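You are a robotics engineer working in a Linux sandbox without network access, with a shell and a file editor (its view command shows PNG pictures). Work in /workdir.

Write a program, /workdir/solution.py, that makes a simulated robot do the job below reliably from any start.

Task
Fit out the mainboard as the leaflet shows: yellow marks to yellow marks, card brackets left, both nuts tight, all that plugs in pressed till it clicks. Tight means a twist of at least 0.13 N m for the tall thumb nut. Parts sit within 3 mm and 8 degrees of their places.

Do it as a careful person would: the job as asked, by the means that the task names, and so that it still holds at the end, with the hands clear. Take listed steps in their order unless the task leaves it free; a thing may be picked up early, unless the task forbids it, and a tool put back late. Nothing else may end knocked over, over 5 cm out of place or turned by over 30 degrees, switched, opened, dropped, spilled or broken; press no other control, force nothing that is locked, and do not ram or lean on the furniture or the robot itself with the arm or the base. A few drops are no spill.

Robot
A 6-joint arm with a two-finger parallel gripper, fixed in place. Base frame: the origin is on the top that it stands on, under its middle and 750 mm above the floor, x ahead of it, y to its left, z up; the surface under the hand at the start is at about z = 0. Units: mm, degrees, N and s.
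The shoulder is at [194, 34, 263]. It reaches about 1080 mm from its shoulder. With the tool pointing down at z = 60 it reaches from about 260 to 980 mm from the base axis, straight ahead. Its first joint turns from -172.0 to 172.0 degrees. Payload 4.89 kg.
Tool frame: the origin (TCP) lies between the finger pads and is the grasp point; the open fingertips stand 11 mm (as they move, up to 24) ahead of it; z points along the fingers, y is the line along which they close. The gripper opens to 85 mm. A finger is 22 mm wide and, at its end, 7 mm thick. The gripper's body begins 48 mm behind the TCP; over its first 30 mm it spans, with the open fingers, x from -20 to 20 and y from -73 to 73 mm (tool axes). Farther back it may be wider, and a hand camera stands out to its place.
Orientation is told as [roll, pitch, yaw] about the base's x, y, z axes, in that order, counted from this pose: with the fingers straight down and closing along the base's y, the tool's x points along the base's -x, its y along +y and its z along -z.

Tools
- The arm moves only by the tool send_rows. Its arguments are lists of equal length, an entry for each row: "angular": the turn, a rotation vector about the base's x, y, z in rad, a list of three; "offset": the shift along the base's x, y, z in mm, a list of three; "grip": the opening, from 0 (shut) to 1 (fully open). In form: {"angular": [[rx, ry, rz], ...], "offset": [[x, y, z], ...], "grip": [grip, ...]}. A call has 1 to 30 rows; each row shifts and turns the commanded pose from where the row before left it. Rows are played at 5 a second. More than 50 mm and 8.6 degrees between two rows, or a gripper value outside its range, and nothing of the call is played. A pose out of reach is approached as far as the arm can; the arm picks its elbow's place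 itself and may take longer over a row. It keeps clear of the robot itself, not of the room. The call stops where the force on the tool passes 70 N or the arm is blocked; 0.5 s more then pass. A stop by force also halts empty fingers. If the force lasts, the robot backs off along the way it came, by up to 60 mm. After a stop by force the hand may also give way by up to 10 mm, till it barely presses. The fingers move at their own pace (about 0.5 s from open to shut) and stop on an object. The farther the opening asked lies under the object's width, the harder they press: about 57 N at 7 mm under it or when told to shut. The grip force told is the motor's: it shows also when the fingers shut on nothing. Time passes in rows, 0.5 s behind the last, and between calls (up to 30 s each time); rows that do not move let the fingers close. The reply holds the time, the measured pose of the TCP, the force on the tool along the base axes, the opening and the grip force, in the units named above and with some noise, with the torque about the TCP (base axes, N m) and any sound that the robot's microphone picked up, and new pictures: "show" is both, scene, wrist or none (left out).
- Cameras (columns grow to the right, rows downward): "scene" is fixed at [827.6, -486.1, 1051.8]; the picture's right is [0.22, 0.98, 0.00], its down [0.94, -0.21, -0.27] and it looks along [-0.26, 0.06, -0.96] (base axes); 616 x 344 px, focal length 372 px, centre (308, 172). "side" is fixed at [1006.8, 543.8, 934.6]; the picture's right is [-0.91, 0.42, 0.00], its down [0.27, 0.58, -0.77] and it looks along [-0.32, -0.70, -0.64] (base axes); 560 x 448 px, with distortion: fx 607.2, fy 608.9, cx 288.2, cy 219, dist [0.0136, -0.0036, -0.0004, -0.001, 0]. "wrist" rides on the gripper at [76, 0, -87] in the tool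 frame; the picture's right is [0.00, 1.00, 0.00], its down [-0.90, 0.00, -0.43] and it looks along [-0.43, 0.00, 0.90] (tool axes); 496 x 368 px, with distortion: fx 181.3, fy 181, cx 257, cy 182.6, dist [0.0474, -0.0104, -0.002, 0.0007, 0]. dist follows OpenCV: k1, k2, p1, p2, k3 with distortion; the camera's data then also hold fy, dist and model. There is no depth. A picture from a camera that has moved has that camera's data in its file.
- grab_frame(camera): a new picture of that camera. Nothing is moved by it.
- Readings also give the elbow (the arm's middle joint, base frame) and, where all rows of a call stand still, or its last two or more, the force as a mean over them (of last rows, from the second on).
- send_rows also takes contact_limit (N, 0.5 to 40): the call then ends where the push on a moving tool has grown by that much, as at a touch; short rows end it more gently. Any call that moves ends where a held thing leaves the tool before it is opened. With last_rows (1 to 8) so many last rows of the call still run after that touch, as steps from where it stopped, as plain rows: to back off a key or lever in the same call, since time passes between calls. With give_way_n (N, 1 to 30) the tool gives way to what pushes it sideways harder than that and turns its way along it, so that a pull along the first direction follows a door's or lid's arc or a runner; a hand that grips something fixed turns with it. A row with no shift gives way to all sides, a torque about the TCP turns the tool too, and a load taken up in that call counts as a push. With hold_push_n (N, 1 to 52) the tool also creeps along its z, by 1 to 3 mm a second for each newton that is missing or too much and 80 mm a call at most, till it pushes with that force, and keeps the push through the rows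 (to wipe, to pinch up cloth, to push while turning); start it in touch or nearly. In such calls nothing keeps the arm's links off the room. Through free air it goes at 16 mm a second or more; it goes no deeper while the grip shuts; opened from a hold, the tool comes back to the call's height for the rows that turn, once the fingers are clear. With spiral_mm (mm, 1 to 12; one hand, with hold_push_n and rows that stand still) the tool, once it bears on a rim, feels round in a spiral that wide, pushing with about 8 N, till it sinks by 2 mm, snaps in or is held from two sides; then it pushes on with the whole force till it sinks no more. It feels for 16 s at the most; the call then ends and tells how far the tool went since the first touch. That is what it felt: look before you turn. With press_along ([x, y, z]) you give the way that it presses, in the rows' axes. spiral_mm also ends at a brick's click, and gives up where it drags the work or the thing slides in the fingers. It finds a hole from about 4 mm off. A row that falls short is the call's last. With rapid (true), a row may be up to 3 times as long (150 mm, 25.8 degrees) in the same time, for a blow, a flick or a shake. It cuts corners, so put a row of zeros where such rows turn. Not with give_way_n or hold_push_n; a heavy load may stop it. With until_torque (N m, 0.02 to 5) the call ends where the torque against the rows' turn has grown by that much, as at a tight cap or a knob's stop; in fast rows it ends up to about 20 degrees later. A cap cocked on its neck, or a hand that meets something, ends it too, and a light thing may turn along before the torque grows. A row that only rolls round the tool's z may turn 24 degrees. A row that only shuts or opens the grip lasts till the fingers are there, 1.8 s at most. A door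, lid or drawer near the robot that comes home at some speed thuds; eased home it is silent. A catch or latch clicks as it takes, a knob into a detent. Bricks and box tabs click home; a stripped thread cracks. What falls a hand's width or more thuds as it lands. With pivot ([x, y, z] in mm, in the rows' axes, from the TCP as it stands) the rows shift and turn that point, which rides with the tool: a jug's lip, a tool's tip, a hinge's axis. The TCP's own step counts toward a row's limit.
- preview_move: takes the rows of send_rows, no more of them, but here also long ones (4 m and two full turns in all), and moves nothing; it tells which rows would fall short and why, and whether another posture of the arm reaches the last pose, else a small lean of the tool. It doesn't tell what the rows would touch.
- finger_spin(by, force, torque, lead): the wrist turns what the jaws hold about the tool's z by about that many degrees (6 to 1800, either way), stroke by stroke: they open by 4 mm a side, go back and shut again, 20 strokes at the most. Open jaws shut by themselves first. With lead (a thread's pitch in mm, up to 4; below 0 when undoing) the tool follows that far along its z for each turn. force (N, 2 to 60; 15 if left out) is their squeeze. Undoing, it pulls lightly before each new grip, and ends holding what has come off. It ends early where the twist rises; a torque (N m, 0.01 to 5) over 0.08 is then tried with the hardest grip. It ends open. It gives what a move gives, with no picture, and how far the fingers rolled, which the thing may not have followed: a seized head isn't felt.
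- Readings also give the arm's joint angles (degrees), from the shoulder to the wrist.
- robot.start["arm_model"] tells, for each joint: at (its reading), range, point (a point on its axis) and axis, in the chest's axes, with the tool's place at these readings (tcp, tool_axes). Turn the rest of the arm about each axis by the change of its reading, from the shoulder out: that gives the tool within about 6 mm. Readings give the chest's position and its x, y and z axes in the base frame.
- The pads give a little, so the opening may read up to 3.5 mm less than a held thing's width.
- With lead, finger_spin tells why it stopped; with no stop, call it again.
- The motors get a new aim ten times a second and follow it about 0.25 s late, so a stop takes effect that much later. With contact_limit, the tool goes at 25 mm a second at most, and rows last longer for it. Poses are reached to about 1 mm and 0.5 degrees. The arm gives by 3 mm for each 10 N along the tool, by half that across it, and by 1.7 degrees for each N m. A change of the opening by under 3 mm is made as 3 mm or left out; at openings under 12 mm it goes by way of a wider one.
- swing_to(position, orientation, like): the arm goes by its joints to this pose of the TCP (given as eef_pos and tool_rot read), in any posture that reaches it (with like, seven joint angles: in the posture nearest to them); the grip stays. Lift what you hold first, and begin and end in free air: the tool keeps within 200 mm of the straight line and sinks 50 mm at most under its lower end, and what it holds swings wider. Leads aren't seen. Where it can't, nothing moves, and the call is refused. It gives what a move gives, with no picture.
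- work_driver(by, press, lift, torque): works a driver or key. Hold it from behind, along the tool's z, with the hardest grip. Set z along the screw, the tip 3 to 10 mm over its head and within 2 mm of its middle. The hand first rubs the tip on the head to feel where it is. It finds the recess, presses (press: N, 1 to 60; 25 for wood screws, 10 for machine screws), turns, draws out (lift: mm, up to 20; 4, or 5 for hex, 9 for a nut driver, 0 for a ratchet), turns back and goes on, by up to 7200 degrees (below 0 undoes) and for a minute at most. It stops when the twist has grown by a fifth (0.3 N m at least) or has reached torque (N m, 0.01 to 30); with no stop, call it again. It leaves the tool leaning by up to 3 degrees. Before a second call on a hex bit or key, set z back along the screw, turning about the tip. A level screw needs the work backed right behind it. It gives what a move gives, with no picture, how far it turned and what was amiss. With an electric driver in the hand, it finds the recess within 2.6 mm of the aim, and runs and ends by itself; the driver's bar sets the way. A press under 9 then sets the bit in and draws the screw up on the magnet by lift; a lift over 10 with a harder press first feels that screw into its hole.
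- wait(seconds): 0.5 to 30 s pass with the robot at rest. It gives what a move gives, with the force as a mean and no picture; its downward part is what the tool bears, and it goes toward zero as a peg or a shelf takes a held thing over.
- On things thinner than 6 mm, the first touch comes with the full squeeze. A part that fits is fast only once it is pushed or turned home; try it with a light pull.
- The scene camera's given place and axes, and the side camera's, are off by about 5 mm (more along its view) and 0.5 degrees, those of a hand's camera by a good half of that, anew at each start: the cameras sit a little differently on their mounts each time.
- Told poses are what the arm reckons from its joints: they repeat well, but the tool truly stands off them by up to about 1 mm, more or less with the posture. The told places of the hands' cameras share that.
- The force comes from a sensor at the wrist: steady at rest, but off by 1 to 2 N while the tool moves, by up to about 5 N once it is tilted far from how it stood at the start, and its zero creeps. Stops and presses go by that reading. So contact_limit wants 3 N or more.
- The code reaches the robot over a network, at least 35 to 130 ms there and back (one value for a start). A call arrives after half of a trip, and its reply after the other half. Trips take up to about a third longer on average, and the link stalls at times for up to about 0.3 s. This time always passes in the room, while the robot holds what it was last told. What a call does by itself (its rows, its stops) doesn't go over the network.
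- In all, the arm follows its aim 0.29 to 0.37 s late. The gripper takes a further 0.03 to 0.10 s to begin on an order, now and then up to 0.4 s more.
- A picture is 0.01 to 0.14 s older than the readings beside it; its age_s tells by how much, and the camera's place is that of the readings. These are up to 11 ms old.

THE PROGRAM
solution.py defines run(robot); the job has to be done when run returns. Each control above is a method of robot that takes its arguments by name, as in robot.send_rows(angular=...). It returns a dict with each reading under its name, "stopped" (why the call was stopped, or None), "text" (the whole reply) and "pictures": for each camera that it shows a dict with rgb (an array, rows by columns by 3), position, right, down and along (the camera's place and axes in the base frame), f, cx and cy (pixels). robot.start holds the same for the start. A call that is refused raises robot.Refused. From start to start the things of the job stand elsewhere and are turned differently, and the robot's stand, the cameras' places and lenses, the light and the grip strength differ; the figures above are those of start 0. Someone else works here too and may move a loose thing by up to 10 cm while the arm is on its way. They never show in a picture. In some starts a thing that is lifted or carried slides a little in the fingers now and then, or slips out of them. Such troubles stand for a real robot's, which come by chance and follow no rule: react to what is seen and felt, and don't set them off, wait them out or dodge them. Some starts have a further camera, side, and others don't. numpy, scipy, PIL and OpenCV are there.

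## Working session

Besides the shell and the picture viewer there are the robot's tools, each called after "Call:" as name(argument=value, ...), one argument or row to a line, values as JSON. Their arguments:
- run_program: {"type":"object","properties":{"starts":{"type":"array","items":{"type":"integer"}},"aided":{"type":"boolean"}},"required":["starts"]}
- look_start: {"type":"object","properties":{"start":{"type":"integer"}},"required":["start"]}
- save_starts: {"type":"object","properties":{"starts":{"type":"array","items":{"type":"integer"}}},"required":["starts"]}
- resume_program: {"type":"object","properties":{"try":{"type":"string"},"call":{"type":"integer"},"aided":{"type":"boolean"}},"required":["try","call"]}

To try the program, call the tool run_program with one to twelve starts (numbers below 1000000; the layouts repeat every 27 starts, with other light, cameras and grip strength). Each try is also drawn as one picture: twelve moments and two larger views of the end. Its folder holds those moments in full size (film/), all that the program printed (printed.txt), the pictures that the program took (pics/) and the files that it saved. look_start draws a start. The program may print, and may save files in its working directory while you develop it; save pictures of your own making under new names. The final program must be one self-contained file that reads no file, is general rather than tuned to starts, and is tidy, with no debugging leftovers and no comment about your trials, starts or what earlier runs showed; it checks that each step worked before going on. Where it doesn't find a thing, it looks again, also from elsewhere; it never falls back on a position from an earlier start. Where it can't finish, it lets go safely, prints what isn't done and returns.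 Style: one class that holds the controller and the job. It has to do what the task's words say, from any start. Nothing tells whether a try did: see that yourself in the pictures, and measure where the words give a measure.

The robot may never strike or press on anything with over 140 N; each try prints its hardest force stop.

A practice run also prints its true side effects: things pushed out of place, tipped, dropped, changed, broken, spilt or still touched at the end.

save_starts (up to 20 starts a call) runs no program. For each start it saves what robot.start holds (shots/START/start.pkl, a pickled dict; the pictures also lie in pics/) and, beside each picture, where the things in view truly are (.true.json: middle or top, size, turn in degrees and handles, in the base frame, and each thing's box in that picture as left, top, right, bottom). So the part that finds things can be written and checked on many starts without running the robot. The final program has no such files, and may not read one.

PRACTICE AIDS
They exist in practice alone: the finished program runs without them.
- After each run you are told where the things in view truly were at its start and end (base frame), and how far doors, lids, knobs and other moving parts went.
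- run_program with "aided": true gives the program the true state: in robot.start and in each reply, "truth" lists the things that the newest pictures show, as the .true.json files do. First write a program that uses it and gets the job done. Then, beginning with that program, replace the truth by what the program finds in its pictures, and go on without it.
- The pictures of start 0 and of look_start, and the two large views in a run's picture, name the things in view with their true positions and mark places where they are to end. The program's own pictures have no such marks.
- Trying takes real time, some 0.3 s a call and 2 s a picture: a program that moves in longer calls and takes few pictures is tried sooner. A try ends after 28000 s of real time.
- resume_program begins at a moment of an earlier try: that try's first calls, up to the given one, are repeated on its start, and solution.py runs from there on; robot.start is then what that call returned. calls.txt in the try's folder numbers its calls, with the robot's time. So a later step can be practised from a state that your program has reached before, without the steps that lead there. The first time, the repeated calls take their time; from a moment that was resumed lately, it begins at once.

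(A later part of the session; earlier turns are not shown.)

```bash
cd /workdir; cat src/b_models.py src/c_finding.py
```

```text
# ---------------------------------------------------------------- the things
# The mat's origin lies on its top, under the middle of the board's usual place, and its axes are
# the leaflet's: x to the right, y up the page. The board has the same axes, with its origin on
# its green card. A part's origin is the middle of its underside; it is mounted without a turn.

MAT_THICKNESS = 6.0
CARD_LEVEL = 16.7
HOLDER_LEVEL = 8.0
PAIR = (1, -1)

MAT = shape([box(920, 400, -MAT_THICKNESS, 0, y=-40, tint="mat", edges="top")])
LEAFLET = shape([box(424, 3, 0, 300, tint="white")])
LEAFLET_LEAN = 25.0

SOCKET_Y = 56.0
STUD_YS = (4.0, 108.0)
STICK_XS = (-58.0, 58.0, -84.0, 84.0)
BOARD = shape(
    [box(269.5, 269.5, -CARD_LEVEL, -7.7, edges="top"),
     box(243.8, 243.8, -1.6, 0, tint="green", edges="top"),
     box(43.5, 43.5, 0, 2.2, y=SOCKET_Y),
     box(34.2, 34.2, 2.2, 2.9, y=SOCKET_Y, tint="yellow", edges="top"),
     box(36.2, 36.2, 0, 4, 62, -58, bore=(32.6, 32.6)),
     rod(24.8, 0, 4.3, 32, -104, bore=20.9),
     rod(21, 0, 2, 32, -104, edges="none"),
     box(18.2, 10.9, 0, 10.5, 106, -58),
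     box(14.3, 11.3, 0, 6.4, 72, -104),
     box(19.3, 11.3, 0, 6.4, 104, -104),
     box(17.4, 99.4, 0, 21.3, -112.8, 50, tint="white"),
     box(9.8, 54.8, 0, 13, 111.9, 57.4, tint="white")]
    + [box(size - 0.1, 7.8, 0, 7.2, size / 2 - 88.1, y, tint="white")
       for size, y in ((95.5, -42), (45.5, -81), (31.5, -109))]
    + [box(7.7, 139.2, 0, 6, x, 48) for x in STICK_XS]
    + [box(7.5, 3.7, 0, 8.7, x, 119.5, tint="yellow") for x in STICK_XS]
    + [rod(4.9, 0, 26, y=y) for y in STUD_YS]
    + [rod(5.4, 0, 7.1, 40 * side, y, edges="top") for side in PAIR for y in (98, 106, 114)],
    [polygon([(-36.8, 14.2), (-23, 14.2), (-36.8, 28)], 0.1), outline(False, (62, -58), (9, 9), 0.1)]
    + [outline(True, (116 * i, 116 * j), (2.95,), 1.3) for i in PAIR for j in PAIR])


def holder(x, y, width, depth, *fittings):
    slab = box(width, depth, 0, HOLDER_LEVEL, x, y, tint="pink")
    return shape([slab] + [fitting._replace(tint="pink") for fitting in fittings])


HOLDERS = [
    holder(-300, 50, 180, 180, box(117, 22, 8, 16, -297, 105), box(67, 20, 8, 16, -322.3, 47),
           box(53, 20, 8, 16, -329.5, -9)),
    holder(-270, -115, 170, 80, box(23, 72, 8, 18, -270, -115), box(24, 24, 8, 18, -329, -115),
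           rod(12, 8, 18, -208, -115)),
    holder(300, 45, 160, 160, *(box(18, 148, 8, 15.5, 243 + 38 * k, 45) for k in range(4))),
    holder(270, -90, 130, 40, *(box(size, 16.5, 8, 15, x, -90)
                                for size, x in ((20, 225), (25, 270), (24, 315)))),
    holder(220, -180, 160, 40, *(rod(3.5, 8, 16, 160 + 40 * k, -180) for k in range(4)))]


def card(blade, left, right, thickness, middle, bracket, tint):
    return shape([box(blade, 1.6, 0, 8, edges="none"),
                  box(right - left, thickness, 8, 62.8, (left + right) / 2, middle, tint=tint),
                  box(right - left, 1.6, 62.8, 64.3, (left + right) / 2),
                  box(1, 18, 8, 75.7, left - 0.7, bracket)])


def blade_marks():
    corners = np.array([(10.5, 3.4, 0), (25.2, 5.8, 0), (25.2, -5.8, 0), (10.5, -3.4, 0)])
    return [polygon([tuple(p[:2]) for p in carry(turn("z", k * 360 / 7), corners)], 19)
            for k in range(7)]


def kind(name, model, ways, pinches, reach, seats, mouth, homes=(), clicks=True, flips=False):
    """What there is to know of a part.

    ways: in how many turns it fits (0: in any). pinches: where the fingers may take it, as the
    turn of their closing line off its y axis, the width there and the middle (x, y). reach: how
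    high above its underside the fingertips stay. seats: its places on the board. mouth: how far
    above such a place it would stand on the rim. homes: where on the mat it is kept.
    """
    return Record(name=name, model=model, ways=ways, pinches=pinches, reach=reach, mouth=mouth,
                  seats=[shift(*seat) for seat in seats], homes=[place(*home) for home in homes],
                  clicks=clicks, flips=flips)


PROCESSOR = kind(
    "processor",
    shape([box(37.5, 37.5, 0, 1.6), box(35.3, 35.3, 1.6, 4.2, tint="metal"),
           box(6, 6, 4.2, 4.25, -13.6, -13.6, tint="yellow", edges="none")],
          [stroke((-17.4, -2.6, 4.3), (-2.6, -17.4, 4.3))]),
    ways=1, pinches=[(90, 37.5, 0, 0), (0, 37.5, 0, 0)], reach=-0.2,
    seats=[(0, SOCKET_Y, 2.9)], mouth=2.2, homes=[(-329, -115, 18, 90)], clicks=False)
SPACER = kind(
    "spacer", shape([rod(14, 0, 13, bore=5.7, tint="white")]),
    ways=0, pinches=[(0, 14, 0, 0)], reach=3,
    seats=[(0, y, 0) for y in STUD_YS], mouth=27, clicks=False, flips=True)
FRAME = kind(
    "socket frame", shape([box(56.4, 56.4, 0, 6.5, bore=(44.4, 44.4), tint="red")]),
    ways=4, pinches=[(90, 56.4, 0, 0), (0, 56.4, 0, 0)], reach=1,
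    seats=[(0, SOCKET_Y, 0)], mouth=5.1, homes=[(-270, -115, 18, 0)], clicks=False, flips=True)
SINK = kind(
    "heat sink",
    shape([box(56, 56, 9.6, 32, tint="metal"), box(20, 124, 6, 8.8, tint="metal"),
           box(34, 34, 0, 6, edges="none")],
          [outline(True, (0, 52 * side), (3.5,), 8.9) for side in PAIR]),
    ways=2, pinches=[(90, 56, 0, 0)], reach=15,
    seats=[(0, SOCKET_Y, 7.1)], mouth=14, homes=[(-90, -185, 0, 90)], clicks=False)
NUT = kind(
    "thumb nut", shape([rod(13, 0, 25.4, tint="metal"), rod(21.8, 25.4, 41, tint="metal")]),
    ways=0, pinches=[(0, 21.8, 0, 0)], reach=26,
    seats=[(0, y, 16) for y in STUD_YS], mouth=11, clicks=False)
FAN = kind(
    "fan",
    shape([box(60, 60, 5.8, 20, tint="dark"), rod(21, 20, 20.05, tint="white", edges="none")]
          + [box(2, 44, 0, 5.8, 29.2 * side) for side in PAIR],
          [outline(True, (0, 0), (27.8,), 20.1)] + blade_marks()),
    ways=2, pinches=[(90, 60, 0, 0)], reach=6,
    seats=[(0, SOCKET_Y, 33.3)], mouth=5.8, homes=[(50, -185, 0, 0)])
STICK = kind(
    "memory stick",
    shape([box(1.4, 133, 0, 7, edges="none"), box(6.8, 113, 7, 35.5, y=-10, tint="blue"),
           box(6.8, 20, 7, 35.5, y=56.5, tint="yellow")]),
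    ways=1, pinches=[(90, 6.8, 0, 0)], reach=22,
    seats=[(x, 48, 1) for x in STICK_XS], mouth=5.5,
    homes=[(243 + 38 * k, 45, 8, 0) for k in range(4)])
CELL = kind(
    "coin cell",
    shape([rod(20, 0, 3.2, tint="metal")]),
    ways=0, pinches=[(0, 20, 0, 0)], reach=1.2,
    seats=[(32, -104, 2)], mouth=2.3, homes=[(-208, -115, 18, 0)])
COOLER = kind(
    "chipset cooler",
    shape([box(30, 30, 0, 16, tint="copper")],
          [outline(False, (6.49 * i, 6.49 * j), (2.08, 2.08), 16.1)
           for i in range(-2, 3) for j in range(-2, 3)]),
    ways=4, pinches=[(90, 30, 0, 0), (0, 30, 0, 0)], reach=6,
    seats=[(62, -58, 0)], mouth=4)
BOOT_STICK = kind(
    "boot stick", shape([box(12, 4.5, 0, 12), box(18, 9, 12, 44, tint="orange")]),
    ways=2, pinches=[(0, 9, 0, 0), (90, 18, 0, 0)], reach=24,
    seats=[(106, -58, 1)], mouth=9.5, homes=[(315, -90, 8, 0)])
SWITCH = kind(
    "power switch",
    shape([box(13, 4.8, 0, 7, tint="dark"), box(16, 14, 7, 20, tint="green"), rod(9, 20, 21.6)]),
    ways=2, pinches=[(0, 14, 0, 0), (90, 16, 0, 0)], reach=9,
    seats=[(104, -104, 0.5)], mouth=6)
BEEPER = kind(
    "beeper", shape([box(8, 4.8, 0, 7.3, tint="dark"), rod(15, 7.3, 20.7, tint="dark")]),
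    ways=2, pinches=[(0, 15, 0, 0)], reach=9,
    seats=[(72, -104, 0.5)], mouth=6)
GRAPHICS_CARD = kind(
    "graphics card", card(89, -77.7, 72.8, 13, -5.8, -5.8, "dark"),
    ways=1, pinches=[(0, 13, 0, -5.8)], reach=40,
    seats=[(-40.4, -42, 1)], mouth=6.3, homes=[(-297.2, 106.9, 8, 0)])
SOUND_CARD = kind(
    "sound card", card(39, -52.5, 71.8, 8.7, -0.5, -3.5, "red"),
    ways=1, pinches=[(0, 8.7, 0, -0.5)], reach=40,
    seats=[(-65.4, -81, 1)], mouth=6.3, homes=[(-322.3, 49.9, 8, 0)])
NETWORK_CARD = kind(
    "network card", card(25, -45.5, 38.8, 8.7, -0.5, -3.5, "teal"),
    ways=1, pinches=[(0, 8.7, 0, -0.5)], reach=40,
    seats=[(-72.4, -109, 1)], mouth=6.3, homes=[(-329.5, -5.3, 8, 0)])
LEAFLET_ORDER = [PROCESSOR, SPACER, FRAME, SINK, NUT, FAN, STICK, CELL, COOLER, BOOT_STICK, SWITCH,
                 BEEPER, GRAPHICS_CARD, SOUND_CARD, NETWORK_CARD]


# ---------------------------------------------------------------- the robot

FULL_OPENING = 85.0
CAMERA_SPOT = np.array([76.0, 0.0, -86.0])
UPPER_ARM, FOREARM, ARM_OFFSET, WRIST_LINK, HAND_LENGTH = 425.0, 392.0, 134.0, 100.0, 242.0


def aimed(yaw, tilt=0.0):
    """The tool pointing down, its camera looking toward yaw, the fingers swung that way by tilt."""
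    return turn("z", yaw) @ turn("y", 180 - tilt)


def fingertip(opening):
    """How far the fingertips stand ahead of the TCP."""
    return np.sqrt(57.0 ** 2 - (opening / 2 - 6.5) ** 2) - 32.8


@lru_cache
def hand(opening):
    """The gripper's shape in the tool's axes, with points on its skin."""
    tip, half = fingertip(opening), opening / 2
    solids = [box(39, 2 * max(half + 30, 62), -100, tip - 54), rod(76, -200, -100),
              box(24, 36, -125, -82, -44)]
    for side in PAIR:
        solids += [box(22, 7, tip - 38, tip, y=side * (half + 3.5)),
                   box(15, 6, tip - 40, tip - 7, y=side * (half + 10)),
                   box(30, 30, tip - 54, tip - 38, y=side * (half + 15))]
    model = shape(solids)
    camera = box(34, 50, -122, -80, 83)
    model.skin = np.vstack([skin(solid, 3.5) for solid in solids[3::3]]
                           + [skin(solid, 7) for solid in solids[4::3]]
                           + [skin(solid, 16) for solid in solids[:3] + solids[5::3] + [camera]])
    return model


def posture(base, tool):
    """The first and last joints' angles, points along the arm, and what it has to spare."""
    forward = tool[:3, 2]
    wrist = tool[:3, 3] - HAND_LENGTH * forward - base
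    swing = heading(wrist) - np.degrees(np.arcsin(min(ARM_OFFSET / length(wrist[:2]), 1)))
    outward, sideways = turn("z", swing)[:3, :2].T
    link = unit(np.cross(forward, sideways))
    inner = wrist - WRIST_LINK * link
    end = inner - ARM_OFFSET * sideways
    span = length(end)
    bend = np.clip((UPPER_ARM ** 2 + span ** 2 - FOREARM ** 2) / (2 * UPPER_ARM * span), -1, 1)
    rise = np.arctan2(end[2], end @ outward) + np.arccos(bend)
    elbow = UPPER_ARM * (np.cos(rise) * outward + np.sin(rise) * UP)
    joints = [wrist + 70 * forward, wrist, inner, end, elbow]
    spine = np.vstack([np.linspace(a, b, int(length(b - a) / 40) + 2)
                       for a, b in zip(joints, joints[1:])])
    roll = np.degrees(np.arctan2(link @ tool[:3, 1], -link @ tool[:3, 0]))
    spare = min(UPPER_ARM + FOREARM - span, span - 240, 175 - abs(roll), length(wrist[:2]) - 210)
    return Record(swing=swing, roll=roll, spine=spine + base, spare=spare)


# ---------------------------------------------------------------- finding things

# Each tint's hue and how far it may stray (degrees), and its ranges of saturation and brightness.
TINTS = {
    "mat": (203, 14, (0.15, 0.48), (0.33, 2)),
    "wood": (34, 10, (0.20, 0.56), (0.40, 2)),
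    "pink": (352, 24, (0.08, 0.42), (0.36, 2)),
    "blue": (220, 16, (0.42, 2), (0.20, 2)),
    "yellow": (50, 13, (0.20, 2), (0.50, 2)),
    "green": (138, 30, (0.16, 2), (0.15, 2)),
    "red": (3, 12, (0.42, 2), (0.25, 2)),
    "orange": (26, 14, (0.44, 2), (0.35, 2)),
    "copper": (24, 16, (0.52, 2), (0.10, 2)),
    "teal": (178, 16, (0.22, 2), (0.15, 2)),
    "white": (0, 360, (-1, 0.14), (0.52, 2)),
    "dark": (0, 360, (-1, 0.45), (-1, 0.46)),
}
DIRECTIONS = 8


def within(values, low, high, softness):
    return np.clip(np.minimum(values - low, high - values) / softness + 0.5, 0, 1)


def tint_map(view, tint):
    """How well each pixel has a tint. What is none of the backgrounds counts as metal."""
    if tint not in view.cache:
        if tint == "metal":
            found = 1 - np.max([tint_map(view, name) for name in ("mat", "wood", "pink")], 0)
        else:
            smooth = cv2.GaussianBlur(view.image, (0, 0), 0.6) / 255
            hue, saturation, brightness = cv2.split(cv2.cvtColor(smooth, cv2.COLOR_RGB2HSV))
            middle, stray, saturations, brightnesses = TINTS[tint]
            found = (within(wrap(hue - middle), -stray, stray, 8)
                     * within(saturation, *saturations, 0.07)
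                     * within(brightness, *brightnesses, 0.14))
        view.cache[tint] = found.astype(np.float32)
    return view.cache[tint]


def edge_maps(view):
    """For each direction, how much more than is usual nearby an edge faces that way at a pixel."""
    if "edges" not in view.cache:
        smooth = cv2.GaussianBlur(view.image, (0, 0), 0.7)
        dx, dy = (cv2.Sobel(smooth, cv2.CV_32F, k, 1 - k) / 8 for k in (1, 0))
        xx, xy, yy = (dx * dx).sum(-1), (dx * dy).sum(-1), (dy * dy).sum(-1)
        power = xx + yy + 1e-6
        crest = power / (power + 30) * power / ndimage.maximum_filter(power, 3)
        maps = []
        for angle in np.arange(DIRECTIONS) * np.pi / DIRECTIONS:
            cos, sin = float(np.cos(angle)), float(np.sin(angle))
            facing = crest * ((xx * cos * cos + 2 * xy * cos * sin + yy * sin * sin) / power) ** 3
            maps.append(cv2.GaussianBlur(facing, (0, 0), 0.6) - 0.6 * cv2.blur(facing, (13, 13)))
        view.cache["edges"] = np.vstack(maps)
    return view.cache["edges"]


def calibrate(views, board):
    """The board's pose and the hand camera's offset from its told place, from views all round.

    The board is taken to lie level, at the height given.
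    """
    def moved(values):
        return nudged(board, np.r_[values[:2], 0, 0, 0, values[2]]), nudged(np.eye(4), values[3:])

    def misses(values):
        pose, mount = moved(values)
        return np.concatenate(
            [np.linalg.solve(fit.spread, difference(
                fit.pose @ centring, view.pose @ inverse(view.told @ mount) @ pose @ centring))
             for view, fit in zip(views, fits)] + [values[3:] / (4, 4, 4, 0.3, 0.3, 0.3)])

    centring, values = shift(*BOARD.middle), np.zeros(9)
    for reach in ((10, 7, 5, 3), (5, 3), (3, 2), (1.5,)):
        pose, mount = moved(values)
        for view in views:
            view.pose = view.told @ mount
        fits = [fit_edges([view], BOARD, pose, [5, 5, 3, 1, 1, 2], reach) for view in views]
        values = optimize.least_squares(misses, values).x
    pose, mount = moved(values)
    for view in views:
        view.pose = view.told @ mount
    return Record(pose=pose, mount=mount, score=min(fit.score for fit in fits))


def paint(view, model, pose, others=()):
    """Points spread over the model as it shows, each one's solid, and -1 for those just around."""
    corners = project(view, carry(pose, model.corners))
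    size = view.image.shape[1::-1]
    low, high = np.clip(corners.min(0), 0, size), np.clip(corners.max(0), 0, size)
    if corners.min() < -5000:
        low, high = np.zeros(2), np.array(size)
    pitch = max(np.sqrt(np.prod(high - low + 2) / (8 * model.radius + 60)), 1.0)
    margin = 3 * pitch
    grid = np.stack(np.meshgrid(*(np.arange(a - margin, b + margin, pitch)
                                  for a, b in zip(low, high))), -1)
    back = inverse(pose)
    eye, rays = carry(back, view.pose[:3, 3]), sight(view, grid) @ pose[:3, :3]
    depth, owner = np.full(len(rays), np.inf), np.full(len(rays), -2)
    for number, solid in enumerate(model.solids):
        starts = np.broadcast_to(eye - solid.middle, rays.shape)
        enter, leave = crossing(solid.round, solid.half, starts, rays)
        if solid.bore is not None:
            free_from, free_to = crossing(solid.round, np.r_[solid.bore, 1e4], starts, rays)
            enter = np.where((free_from < enter) & (enter < free_to), free_to, enter)
        hit = (enter < leave) & (enter < depth)
        depth[hit], owner[hit] = enter[hit], number
    inside = (owner >= 0).reshape(grid.shape[:2])
    gap = ndimage.distance_transform_edt(~inside).ravel()
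    around = (gap * pitch > 1.2) & (gap < 2.9)
    depth[around], owner[around] = length(eye - model.middle), -1
    points = carry(pose, eye + rays[owner > -2] * depth[owner > -2, None])
    seen = in_sight(view, points, others)
    return points[seen], owner[owner > -2][seen]


def lattice(across, step, heights=(0,)):
    """Level shifts of up to a distance, at some heights."""
    steps = np.arange(-int(across / step), int(across / step) + 1) * step
    grid = np.stack(np.meshgrid(steps, steps, heights), -1).reshape(-1, 3)
    return grid[length(grid[:, :2]) <= across + 1e-6]


def likeness(views, model, pose, shifts=np.zeros((1, 3)), others=()):
    """How well the pictures' edges and colours bear out the model, for each shift of its pose."""
    def shifted(view, points):
        moves = pixel_rates(view, points).reshape(-1, 3) @ shifts.T
        pixels = project(view, points)[:, None] + moves.reshape(-1, 2, len(shifts)).swapaxes(1, 2)
        return np.clip(pixels, 0, np.subtract(view.image.shape[1::-1], 1))

    edge_sum, edge_share = np.zeros(len(shifts)), 10.0
    tints = {solid.tint for solid in model.solids} - {None}
    inside, around = {tint: [] for tint in tints}, {tint: [] for tint in tints}
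    for view in views:
        edges = visible_edges(view, model, pose, others)
        if len(edges) < 4:
            continue
        points, _, normals, shares = drawn(view, edges[::len(edges) // 400 + 1], pose)
        layers = np.round(np.arctan2(normals[:, 1], normals[:, 0]) / np.pi * DIRECTIONS) % DIRECTIONS
        pixels = shifted(view, points)
        pixels[..., 1] += layers[:, None] * len(view.image)
        edge_sum += shares @ sample(edge_maps(view), pixels)
        edge_share += shares.sum()
        points, owners = paint(view, model, pose, others)
        pixels = shifted(view, points)
        for tint in tints:
            numbers = [n for n, solid in enumerate(model.solids) if solid.tint == tint]
            inside[tint].append(sample(tint_map(view, tint), pixels[np.isin(owners, numbers)]))
            around[tint].append(sample(tint_map(view, tint), pixels[owners == -1]))
    colour_sum, colour_share = np.zeros(len(shifts)), 2.0
    for tint in tints:
        if inside[tint]:
            on, off = np.vstack(inside[tint]), np.vstack(around[tint])
            share = np.sqrt(len(on))
            colour_sum += share * (on.sum(0) / max(len(on), 1) - 0.7 * off.sum(0) / max(len(off), 1))
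            colour_share += share
    return edge_sum / edge_share + 0.5 * colour_sum / colour_share


def search(views, model, poses, shifts, doubt, others=(), keep=4):
    """The best fit among the poses, each tried with all the shifts and the best few refined."""
    found = []
    for pose in poses:
        scores = likeness(views, model, pose, shifts, others)
        found.append((scores.max(), shift(*shifts[scores.argmax()]) @ pose))
    fits = []
    for _, pose in sorted(found, key=lambda entry: -entry[0])[:keep]:
        fit = fit_edges(views, model, pose, doubt, (3, 2, 1.5), others)
        fit.likeness = float(likeness(views, model, fit.pose, others=others)[0])
        fit.merit = (fit.score + fit.likeness) / 2
        fits.append(fit)
    return max(fits, key=lambda fit: fit.merit)


def resting_poses(kind, middle):
    """Turns in which a part may have come to rest, each with its middle at a point."""
    period = 360 / kind.ways if kind.ways else 1
    step = np.clip(320 / kind.model.radius, 5, 22.5)
    turns = [turn("z", yaw) @ turn("y", pitch) for pitch in (0, 180)[:2 - kind.flips]
             for yaw in np.arange(0, period, step)]
    if kind.model.half[2] > 0.4 * kind.model.half[:2].min():
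        turns += [turn("z", yaw) @ turn("y", pitch) @ turn("z", roll)
                  for yaw in np.arange(0, 180 if kind.flips else 360, step)
                  for pitch in (90, 68, 112) for roll in np.arange(0, period, 90)]
    return [shift(*middle) @ rotation @ shift(*-kind.model.middle) for rotation in turns]


def odd_spots(views, mat, others):
    """Places on the table where the views show something other than mat, wood or known things."""
    pitch = 3.0
    grid = np.stack(np.meshgrid(np.arange(-540, 600, pitch), np.arange(-243, 230, pitch), [8.0]), -1)
    points = carry(mat, grid[:, :, 0])
    votes, weights = np.zeros(points.shape[:2]), np.full(points.shape[:2], 0.02)
    for view in views:
        steepness = -unit(points - view.pose[:3, 3])[..., 2]
        seen = steepness > 0.76
        seen[seen] = in_sight(view, points[seen], others)
        weight = ndimage.binary_erosion(seen) * steepness ** 8
        votes += weight * sample(tint_map(view, "metal"), project(view, points))
        weights += weight
    strength = ndimage.gaussian_filter(votes / weights, 4 / pitch)
    peaks = (strength == ndimage.maximum_filter(strength, 5)) & (strength > 0.33)
    return points[peaks][np.argsort(-strength[peaks])]
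```

```bash
cd /workdir; cat src/e_motion.py t5.py dev.py hook.py x1.py build.sh
```

```text
# ---------------------------------------------------------------- the controller and the job


class Setback(Exception):
    """A step did not go as planned."""


class MainboardJob:
    """Drives the arm, keeps track of what lies where, and works through the leaflet."""

    def __init__(self, robot):
        self.robot = robot
        self.base = np.add(robot.start["chest position"], robot.start["arm_model"]["point"][0])
        self.opening = FULL_OPENING
        self.mount = np.eye(4)
        self.fixtures = []
        self.parts = []
        self.held = None
        self.note(robot.start)

    # ------------------------------------------------------------ moving

    def note(self, reading):
        self.tool = shift(*reading["eef_pos"]) @ turn("xyz", reading["tool_rot"]) @ aimed(0)
        self.width = reading["grip_width"]
        self.force = np.array(reading["wrist_force"])
        return reading

    def follow(self, poses, rest=0, **options):
        """Sends the tool through the poses, a row for each, and ends at the first stop."""
        poses = [self.tool] + list(poses)
        steps = [difference(a, b) for a, b in zip(poses, poses[1:])] + [np.zeros(6)] * rest
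        for first in range(0, len(steps), 30):
            rows = np.array(steps[first:first + 30])
            reading = self.note(self.robot.send_rows(
                angular=np.radians(rows[:, 3:]).tolist(), offset=rows[:, :3].tolist(),
                grip=[self.opening / FULL_OPENING] * len(rows), **options))
            if reading["stopped"]:
                break
        return reading

    def line(self, start, end, pace=45.0, behind=0.0):
        """Poses on the way from start to end, turning the way round that the last joint allows.

        What goes in a straight line is the point that far behind the TCP.
        """
        first, last = posture(self.base, start), posture(self.base, end)
        spin = np.r_[np.zeros(5), (last.swing - last.roll) - (first.swing - first.roll)]
        start, end = start @ shift(z=-behind), end @ shift(z=-behind)
        rest = difference(start, nudged(end, -spin))
        for count in counting(int(max(length(rest[:3]) / pace, abs(spin[5]) / 8.2)) + 1):
            poses = [nudged(nudged(start, rest * k / count), spin * k / count) @ shift(z=behind)
                     for k in range(count + 1)]
            rows = np.array([difference(a, b) for a, b in zip(poses, poses[1:])])
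            if length(rows[:, :3]).max() <= pace and length(rows[:, 3:]).max() <= 8.2:
                return poses[1:]

    def glide(self, goal, pace=45.0, **options):
        return self.follow(self.line(self.tool, goal, pace), **options)

    def settle(self, goal, tolerance=0.2):
        for _ in range(3):
            miss = difference(self.tool, goal)
            if length(miss[:3]) < tolerance and length(miss[3:]) < tolerance:
                break
            self.glide(goal, rest=1)

    def set_opening(self, opening, rest=2):
        self.opening = float(np.clip(opening, 0, FULL_OPENING))
        return self.follow([], rest=rest)

    def clearance(self, points, skip=None, reach=30.0):
        """The least distance from the points to the table or to anything on it."""
        least = points[:, 2].min()
        for thing in self.fixtures + self.parts:
            if thing is not skip and thing is not self.held and thing.pose is not None:
                local = carry(inverse(thing.pose), points)
                model = thing.model
                near = (np.abs(local - model.middle) < model.half + reach).all(1)
                if near.any():
                    least = min(least, distance(model.solids, local[near]).min())
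        return least

    def room_for(self, tool, opening, skip=None, spare=13):
        """The clearance of hand and arm with the tool at a pose; negative if it can't get there."""
        arm = posture(self.base, tool)
        if arm.spare < spare:
            return -1.0
        return min(self.clearance(carry(tool, hand(round(opening)).skin), skip),
                   self.clearance(arm.spine, reach=110) - 70)

    def is_open(self, path):
        """Whether the hand, with what it holds, passes along the poses well clear of everything."""
        for tool in path:
            if self.room_for(tool, self.opening, spare=4) < 12:
                return False
            if self.held and self.clearance(carry(tool @ self.held.seat, self.held.model.skin)) < 12:
                return False
        return True

    def travel(self, goal):
        """Goes up, over and down to a pose in free air, no higher than it has to."""
        start = self.tool
        path = self.line(start, goal, 35, HAND_LENGTH)
        if not self.is_open(path[:-1]):
            lowest = max(start[2, 3], goal[2, 3])
            for height in lowest + np.r_[0, 25, 50, 80, 120, 170, 230, 300]:
                corners = [self.lifted(start, height), self.lifted(goal, height)]
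                across = [corners[0]] + self.line(*corners, 40, HAND_LENGTH) + [corners[1]]
                if self.is_open(across):
                    break
            else:
                raise Setback("no free way there")
            path = self.line(start, corners[0]) + across + self.line(corners[1], goal)
        if self.follow(path, rest=1)["stopped"]:
            raise Setback("the move was stopped")

    def lifted(self, tool, height):
        """The pose raised to a height, and drawn in as far as the arm needs for that."""
        raised = shift(z=height - tool[2, 3]) @ tool
        inward = unit((self.base - tool[:3, 3]) * (1, 1, 0))
        for way in range(0, 200, 10):
            if posture(self.base, shift(*inward * way) @ raised).spare > 8:
                return shift(*inward * way) @ raised
        return raised

    # ------------------------------------------------------------ looking

    def look(self):
        """A picture from the hand camera, with the arm at rest."""
        reading = self.follow([], rest=1, show="wrist")
        view = make_view(reading["pictures"]["wrist"])
        view.told, view.tool = view.pose, self.tool
        view.pose = view.told @ self.mount
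        view.blockers = [(hand(round(self.width)), self.tool)]
        return view

    def look_at(self, point, height, slant=0.0, yaw=None):
        """Looks at a point from a height above it, slanting that far off the vertical."""
        yaw = heading(-self.tool[:3, 0]) if yaw is None else yaw
        choices = [(abs(swing) / 60 + abs(tilt) / 10 + rise / 25, swing, tilt, rise)
                   for swing in range(-180, 180, 30) for tilt in (0, 12, -12, 24, -24, 36)
                   for rise in (0, 25, 50, 100)]
        for _, swing, tilt, rise in sorted(choices):
            tool = aimed(yaw + swing, tilt)
            aside = np.tan(np.radians(np.clip(slant, tilt - 8, tilt + 34)))
            eye = point + (height + rise) * carry(turn("z", yaw + swing), (-aside, 0, 1))
            tool[:3, 3] = eye - carry(tool, CAMERA_SPOT)
            if self.room_for(tool, self.opening) > 14:
                self.travel(tool)
                return self.look()
        raise Setback("no place to look from")
from dev import *
CAL=pickle.load(open('cal.pkl','rb')); ims=[]
for d in SURVEYS[int(sys.argv[1]):int(sys.argv[2])]:
    V,x=load(d); mount,B,M=CAL[d]
    for v in V: v.pose=v.told@mount
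    V=V[5:]
    items=[(h,M) for h in HOLDERS]+[(BOARD,B)]
    def views_of(p,n=3): 
        vs=[v for v in V if in_sight(v,p[None],[])[0]]; return sorted(vs,key=lambda v:length(v.pose[:3,3]-p))[:n]
    t=time.time(); out=''
    for k in LEAFLET_ORDER:
        for h in k.homes:
            P=M@h; f=search(views_of(P[:3,3]),k.model,[P],lattice(6,1.5),[2,2,1,2,2,2],items); out+=f' {k.name[:3]} {f.score:.2f}/{f.likeness:.2f}'
            items.append((k.model,f.pose))
    spots=odd_spots(V,M,items[5:]); print(d,len(spots),round(time.time()-t,1),out)
    got=[]
    for p in spots:
        if any(distance(m.solids,carry(inverse(P),p[None]))[0]<6 for m,P in got): continue
        vs=views_of(p); R=[]; t=time.time()
        for k in (SPACER,NUT,COOLER,SWITCH,BEEPER):
            R.append((search(vs,k.model,resting_poses(k,p+UP*(k is NUT)*4),lattice(4+k.model.radius*.45,2,(-6,0,6)),[2,2,2,12,12,12],items+got),k))
        R.sort(key=lambda r:-r[0].merit); f,k=R[0]
        print('  ',carry(inverse(M),p)[:2].round(),' '.join(f'{k.name[:3]} {f.score:.2f}/{f.likeness:.2f}' for f,k in R[:2]),f'z {carry(f.pose,k.model.middle)[2]:.1f} lean {lean(f.pose):.0f} t {time.time()-t:.1f}')
        if f.merit>.4: got.append((k.model,f.pose))
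        ims.append(label(overlay(vs[0],[(k.model,f.pose)],t=p,half=32,size=200),f'{d[9:]} {k.name[:6]} {f.merit:.2f}'))
grid(ims,9,'v/a.png')
"offline helpers on top of src/"
import glob, pickle, sys, time
exec(compile(''.join(open(f).read() for f in sorted(glob.glob('/workdir/src/*.py'))),'/workdir/solution.py','exec'))
mkview=make_view
def overlay(view,items,t=None,half=None,size=480,gamma=.8,others=()):
    if t is None: m,T=items[0]; t=carry(T,m.middle); half=half or m.radius*1.15+3
    t=np.array(t,float)
    uv=project(view,t); d=(t-view.pose[:3,3])@view.pose[:3,2]; s=size/(2*half*view.focal[0]/d)
    M=np.array([[s,0,size/2-s*uv[0]],[0,s,size/2-s*uv[1]]])
    im=cv2.warpAffine(view.image,M,(size,size),flags=cv2.INTER_CUBIC); im=(255*(np.clip(im,0,255)/255)**gamma).astype(np.uint8)
    for k,(m,T) in enumerate(items):
        e=visible_edges(view,m,T,others)
        for q in project(view,carry(T,e[:,:3])):
            q=(q-uv)*s+size/2
            if np.abs(q).max()<5000: cv2.circle(im,(int(q[0]*8),int(q[1]*8)),10 if size>300 else 6,[(255,0,255),(255,0,0),(0,255,255)][k%3],-1,cv2.LINE_AA,3)
    return im
def grid(ims,n,name):
    ims=list(ims)
    while len(ims)%n: ims.append(ims[0]*0)
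    cv2.imwrite(name,np.vstack([np.hstack(ims[i:i+n]) for i in range(0,len(ims),n)])[...,::-1])
def label(im,t,y=16):
    im=np.ascontiguousarray(im); cv2.putText(im,str(t),(4,y),0,.5,(0,0,0),3); cv2.putText(im,str(t),(4,y),0,.5,(255,255,0),1); return im
def desc(T): 
    return f"{np.round(T[:3,3],2)} yaw {heading(T[:3,0]):.1f} lean {lean(T):.1f}"
def load(d):
    o=pickle.load(open(f'/workdir/runs/{d}/views.pkl','rb')); V=[]
    for n,v in enumerate(o['views']):
        r=Record(**v); r.image=cv2.imdecode(r.image,1).astype(np.float32); r.blockers=[(hand(round(r.width)),r.tool)]; r.number=n; r.cache={}; V.append(r)
    return V,o['extra']
u8=lambda v:np.clip(v.image,0,255).astype(np.uint8)
SURVEYS=['008_start1','008_start3','008_start10']+[f'009_start{s}' for s in (0,5,12,13,17,20,25,31,34,14)]
# dev only: records views
import pickle, time, json
VIEWS=[]
_look=MainboardJob.look
def _hooked(self):
    v=_look(self); VIEWS.append(dict(tag=getattr(self,'tag',''),told=v.told,pose=v.pose,tool=v.tool,width=self.width,focal=v.focal,centre=v.centre,distortion=v.distortion,image=v.image.astype(np.uint8))); v.number=len(VIEWS)-1
    return v
MainboardJob.look=_hooked
def save_views(extra=None):
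    pickle.dump(dict(views=[dict(v,image=cv2.imencode('.png',v['image'])[1]) for v in VIEWS],extra=extra),open('views.pkl','wb'))
def desc(T): return f"{np.round(T[:3,3],2)} yaw {heading(T[:3,0]):.1f} lean {lean(T):.1f}"
def run(robot):
    j=MainboardJob(robot)
    th={t['name']:t for t in robot.start['truth']}
    g,b=th['processor'],th['boot stick']
    yaw=heading(np.array(b['centre'][:2])-g['centre'][:2])-heading([644,25]); R=place(0,0,0,yaw)
    M=shift(*(np.r_[b['centre'][:2],6]-carry(R,[315,-90,0])))@R
    B=place(*th['mainboard']['centre'][:2],22.7,th['mainboard']['yaw'])
    j.fixtures=[Record(model=shape([box(900,400,0,85,y=-40)]),pose=M)]
    try:
        j.glide(j.lifted(j.tool,380))
        j.glide(shift(*carry(M,[0,0,374]))@aimed(0))
        j.tag='high'; j.look_at(carry(M,[0,-40,0]),450,10,0)
        j.fixtures=[Record(model=BOARD,pose=B)]
        for yaw in (90,0,-90,-180):
            j.tag='cal'; j.look_at(B[:3,3],165,12,yaw)
        j.fixtures=[Record(model=shape([box(900,400,0,85,y=-40)]),pose=M)]
        for k,X in enumerate((470,290,110,-120,-330)):
            for Y in (120,-30,-180)[::1 if k%2 else -1]:
                j.tag='survey'; j.look_at(carry(M,[X,Y,0]),250,8,0)
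    finally:
        save_views(dict(M=M,B=B,start={k:v for k,v in robot.start.items()}))
    print([np.round(v['tool'][:3,3]).tolist() for v in VIEWS[-3:]])
#!/bin/bash
# build.sh            -> clean solution.py ; build.sh file.py -> solution.py with that dev script appended
cd /workdir; cat src/*.py > solution.py
if [ -n "$1" ]; then printf '\n\nexec(compile(open("/workdir/hook.py").read(),"hook.py","exec"))\n' >> solution.py; cat $1 >> solution.py; fi
python -m py_compile solution.py
```

View /workdir/v/leaf.png

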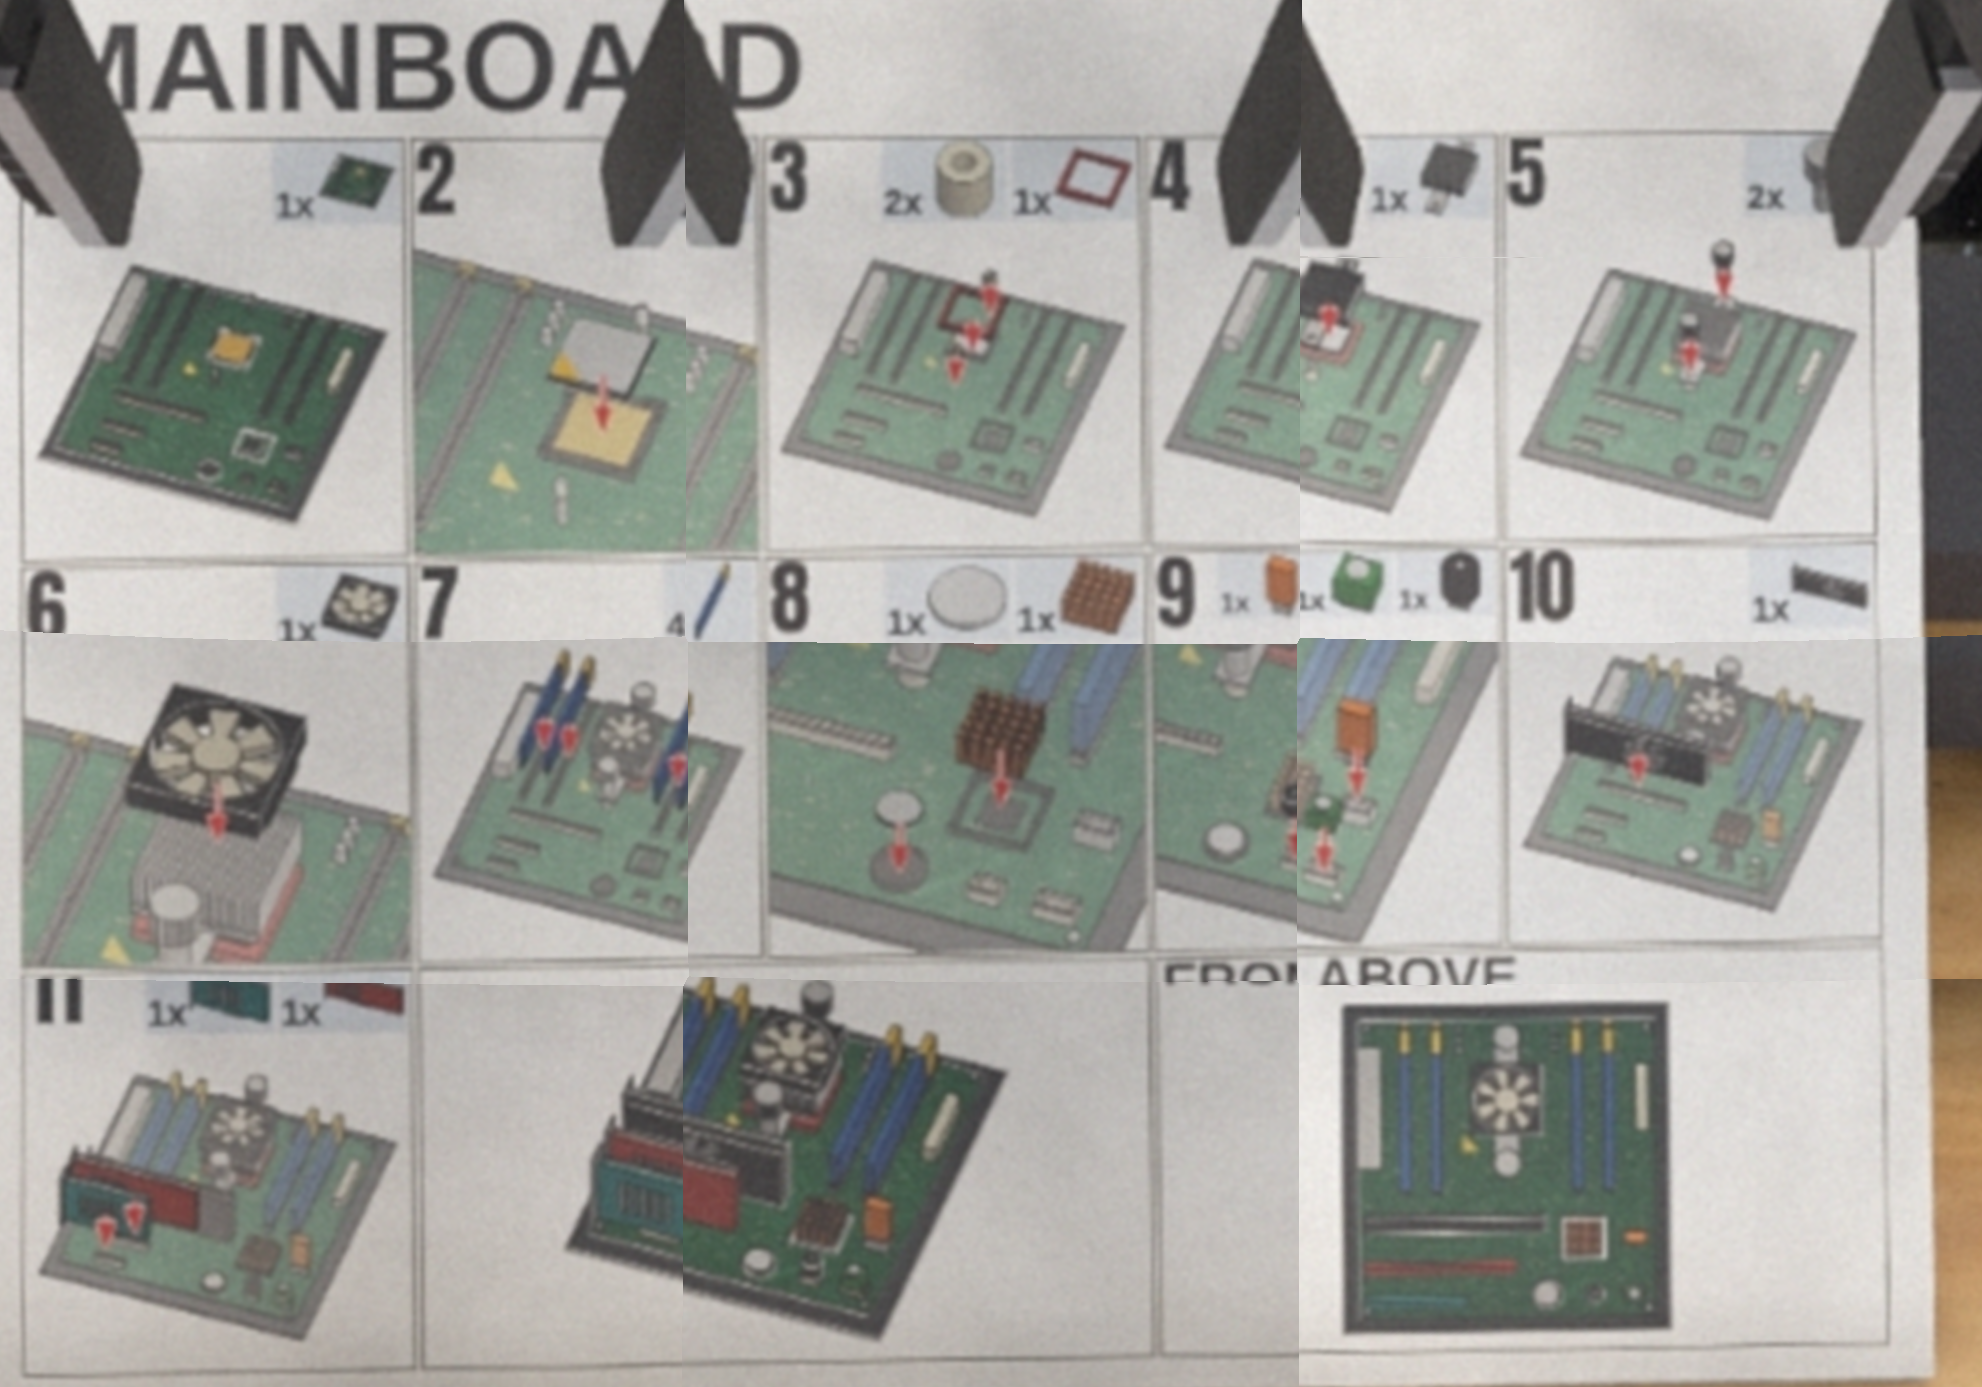

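View /workdir/start0/pics/000_scene.png

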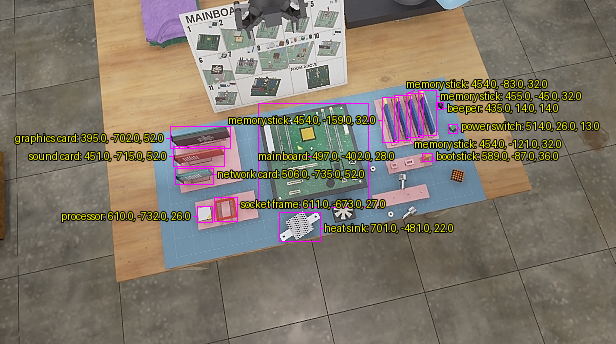

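```bash
cd /workdir; grep -v '^   \[' /tmp/bash_jobs.1000/06029e1adf02/stdout; head -24 /tmp/bash_jobs.1000/06029e1adf02/stdout; python -c "
import cv2; im=cv2.imread('v/a.png'); print(im.shape); cv2.imwrite('v/b.png',im[:1000])"
```

```text
009_start14 0.72 [ 0.78 -2.79 -7.55  0.27 -0.06  0.38] [ 0.62 -0.6   0.02] 1.6 [143. 184. 208.] 193.0 236.0
008_start1 49 1.2  pro 0.70/0.69 soc 0.73/0.76 hea 0.71/0.68 fan 0.71/0.62 mem 0.82/0.68 mem 0.79/0.84 mem 0.80/0.79 mem 0.82/0.73 coi 0.70/0.62 boo 0.72/0.76 gra 0.64/0.63 sou 0.78/0.76 net 0.75/0.70
008_start3 39 1.1  pro 0.56/0.61 soc 0.65/0.69 hea 0.71/0.68 fan 0.65/0.55 mem 0.81/0.64 mem 0.76/0.82 mem 0.79/0.82 mem 0.82/0.76 coi 0.72/0.72 boo 0.62/0.61 gra 0.60/0.64 sou 0.75/0.80 net 0.68/0.70
008_start10 39 1.3  pro 0.62/0.75 soc 0.69/0.75 hea 0.33/0.20 fan 0.65/0.56 mem 0.80/0.62 mem 0.77/0.79 mem 0.73/0.76 mem 0.83/0.75 coi 0.67/0.66 boo 0.68/0.72 gra 0.58/0.62 sou 0.70/0.79 net 0.70/0.61
009_start14 0.72 [ 0.78 -2.79 -7.55  0.27 -0.06  0.38] [ 0.62 -0.6   0.02] 1.6 [143. 184. 208.] 193.0 236.0
008_start1 49 1.2  pro 0.70/0.69 soc 0.73/0.76 hea 0.71/0.68 fan 0.71/0.62 mem 0.82/0.68 mem 0.79/0.84 mem 0.80/0.79 mem 0.82/0.73 coi 0.70/0.62 boo 0.72/0.76 gra 0.64/0.63 sou 0.78/0.76 net 0.75/0.70
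   [ 96. 195.] chi 0.75/0.40 spa 0.59/0.48 z 7.4 lean 95 t 6.5
   [-81. 198.] chi 0.75/0.39 spa 0.53/0.43 z 12.1 lean 95 t 4.4
   [-141.  198.] chi 0.77/0.41 spa 0.61/0.46 z 13.9 lean 96 t 4.6
   [ 18. 195.] chi 0.75/0.39 spa 0.63/0.40 z 8.1 lean 97 t 5.0
   [ 48. 213.] thu 0.48/0.38 spa 0.44/0.23 z 18.6 lean 95 t 7.1
   [-165.  198.] spa 0.58/0.48 bee 0.57/0.37 z 8.4 lean 94 t 2.6
   [  3. 213.] chi 0.66/0.25 spa 0.56/0.30 z 14.1 lean 107 t 4.7
   [-180.  201.] chi 0.66/0.40 bee 0.58/0.45 z 7.8 lean 83 t 2.5
   [ 309. -210.] thu 0.70/0.47 chi 0.69/0.40 z 16.0 lean 91 t 7.6
   [477. -27.] pow 0.77/0.50 bee 0.59/0.44 z 10.8 lean 178 t 7.2
   [ 144. -222.] spa 0.79/0.60 bee 0.69/0.42 z 12.7 lean 1 t 8.4
   [ 408. -138.] bee 0.79/0.64 spa 0.72/0.27 z 13.2 lean 91 t 7.3
   [ 105. -168.] spa 0.81/0.68 bee 0.67/0.46 z 12.6 lean 2 t 8.3
   [ 234. -171.] thu 0.69/0.43 spa 0.66/0.31 z 24.1 lean 90 t 7.6
   [411. 108.] chi 0.72/0.35 spa 0.77/0.12 z 16.1 lean 177 t 5.2
   [-360. -237.] thu 0.47/0.38 spa 0.54/0.27 z 12.7 lean 84 t 8.0
   [-276. -237.] thu 0.48/0.35 spa 0.51/0.30 z 13.1 lean 87 t 8.9
   [-312. -237.] thu 0.48/0.40 chi 0.53/0.28 z 13.3 lean 68 t 8.6
   [ 144. -237.] chi 0.72/0.32 spa 0.55/0.32 z 8.1 lean 68 t 8.3
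   [ 447. -240.] chi 0.65/0.31 spa 0.59/0.30 z 6.7 lean 69 t 7.5
   [ 231. -240.] chi 0.69/0.35 spa 0.55/0.30 z 21.1 lean 69 t 8.9
   [ 291. -240.] chi 0.76/0.47 spa 0.59/0.37 z 7.6 lean 68 t 8.5
(2600, 1800, 3)
```

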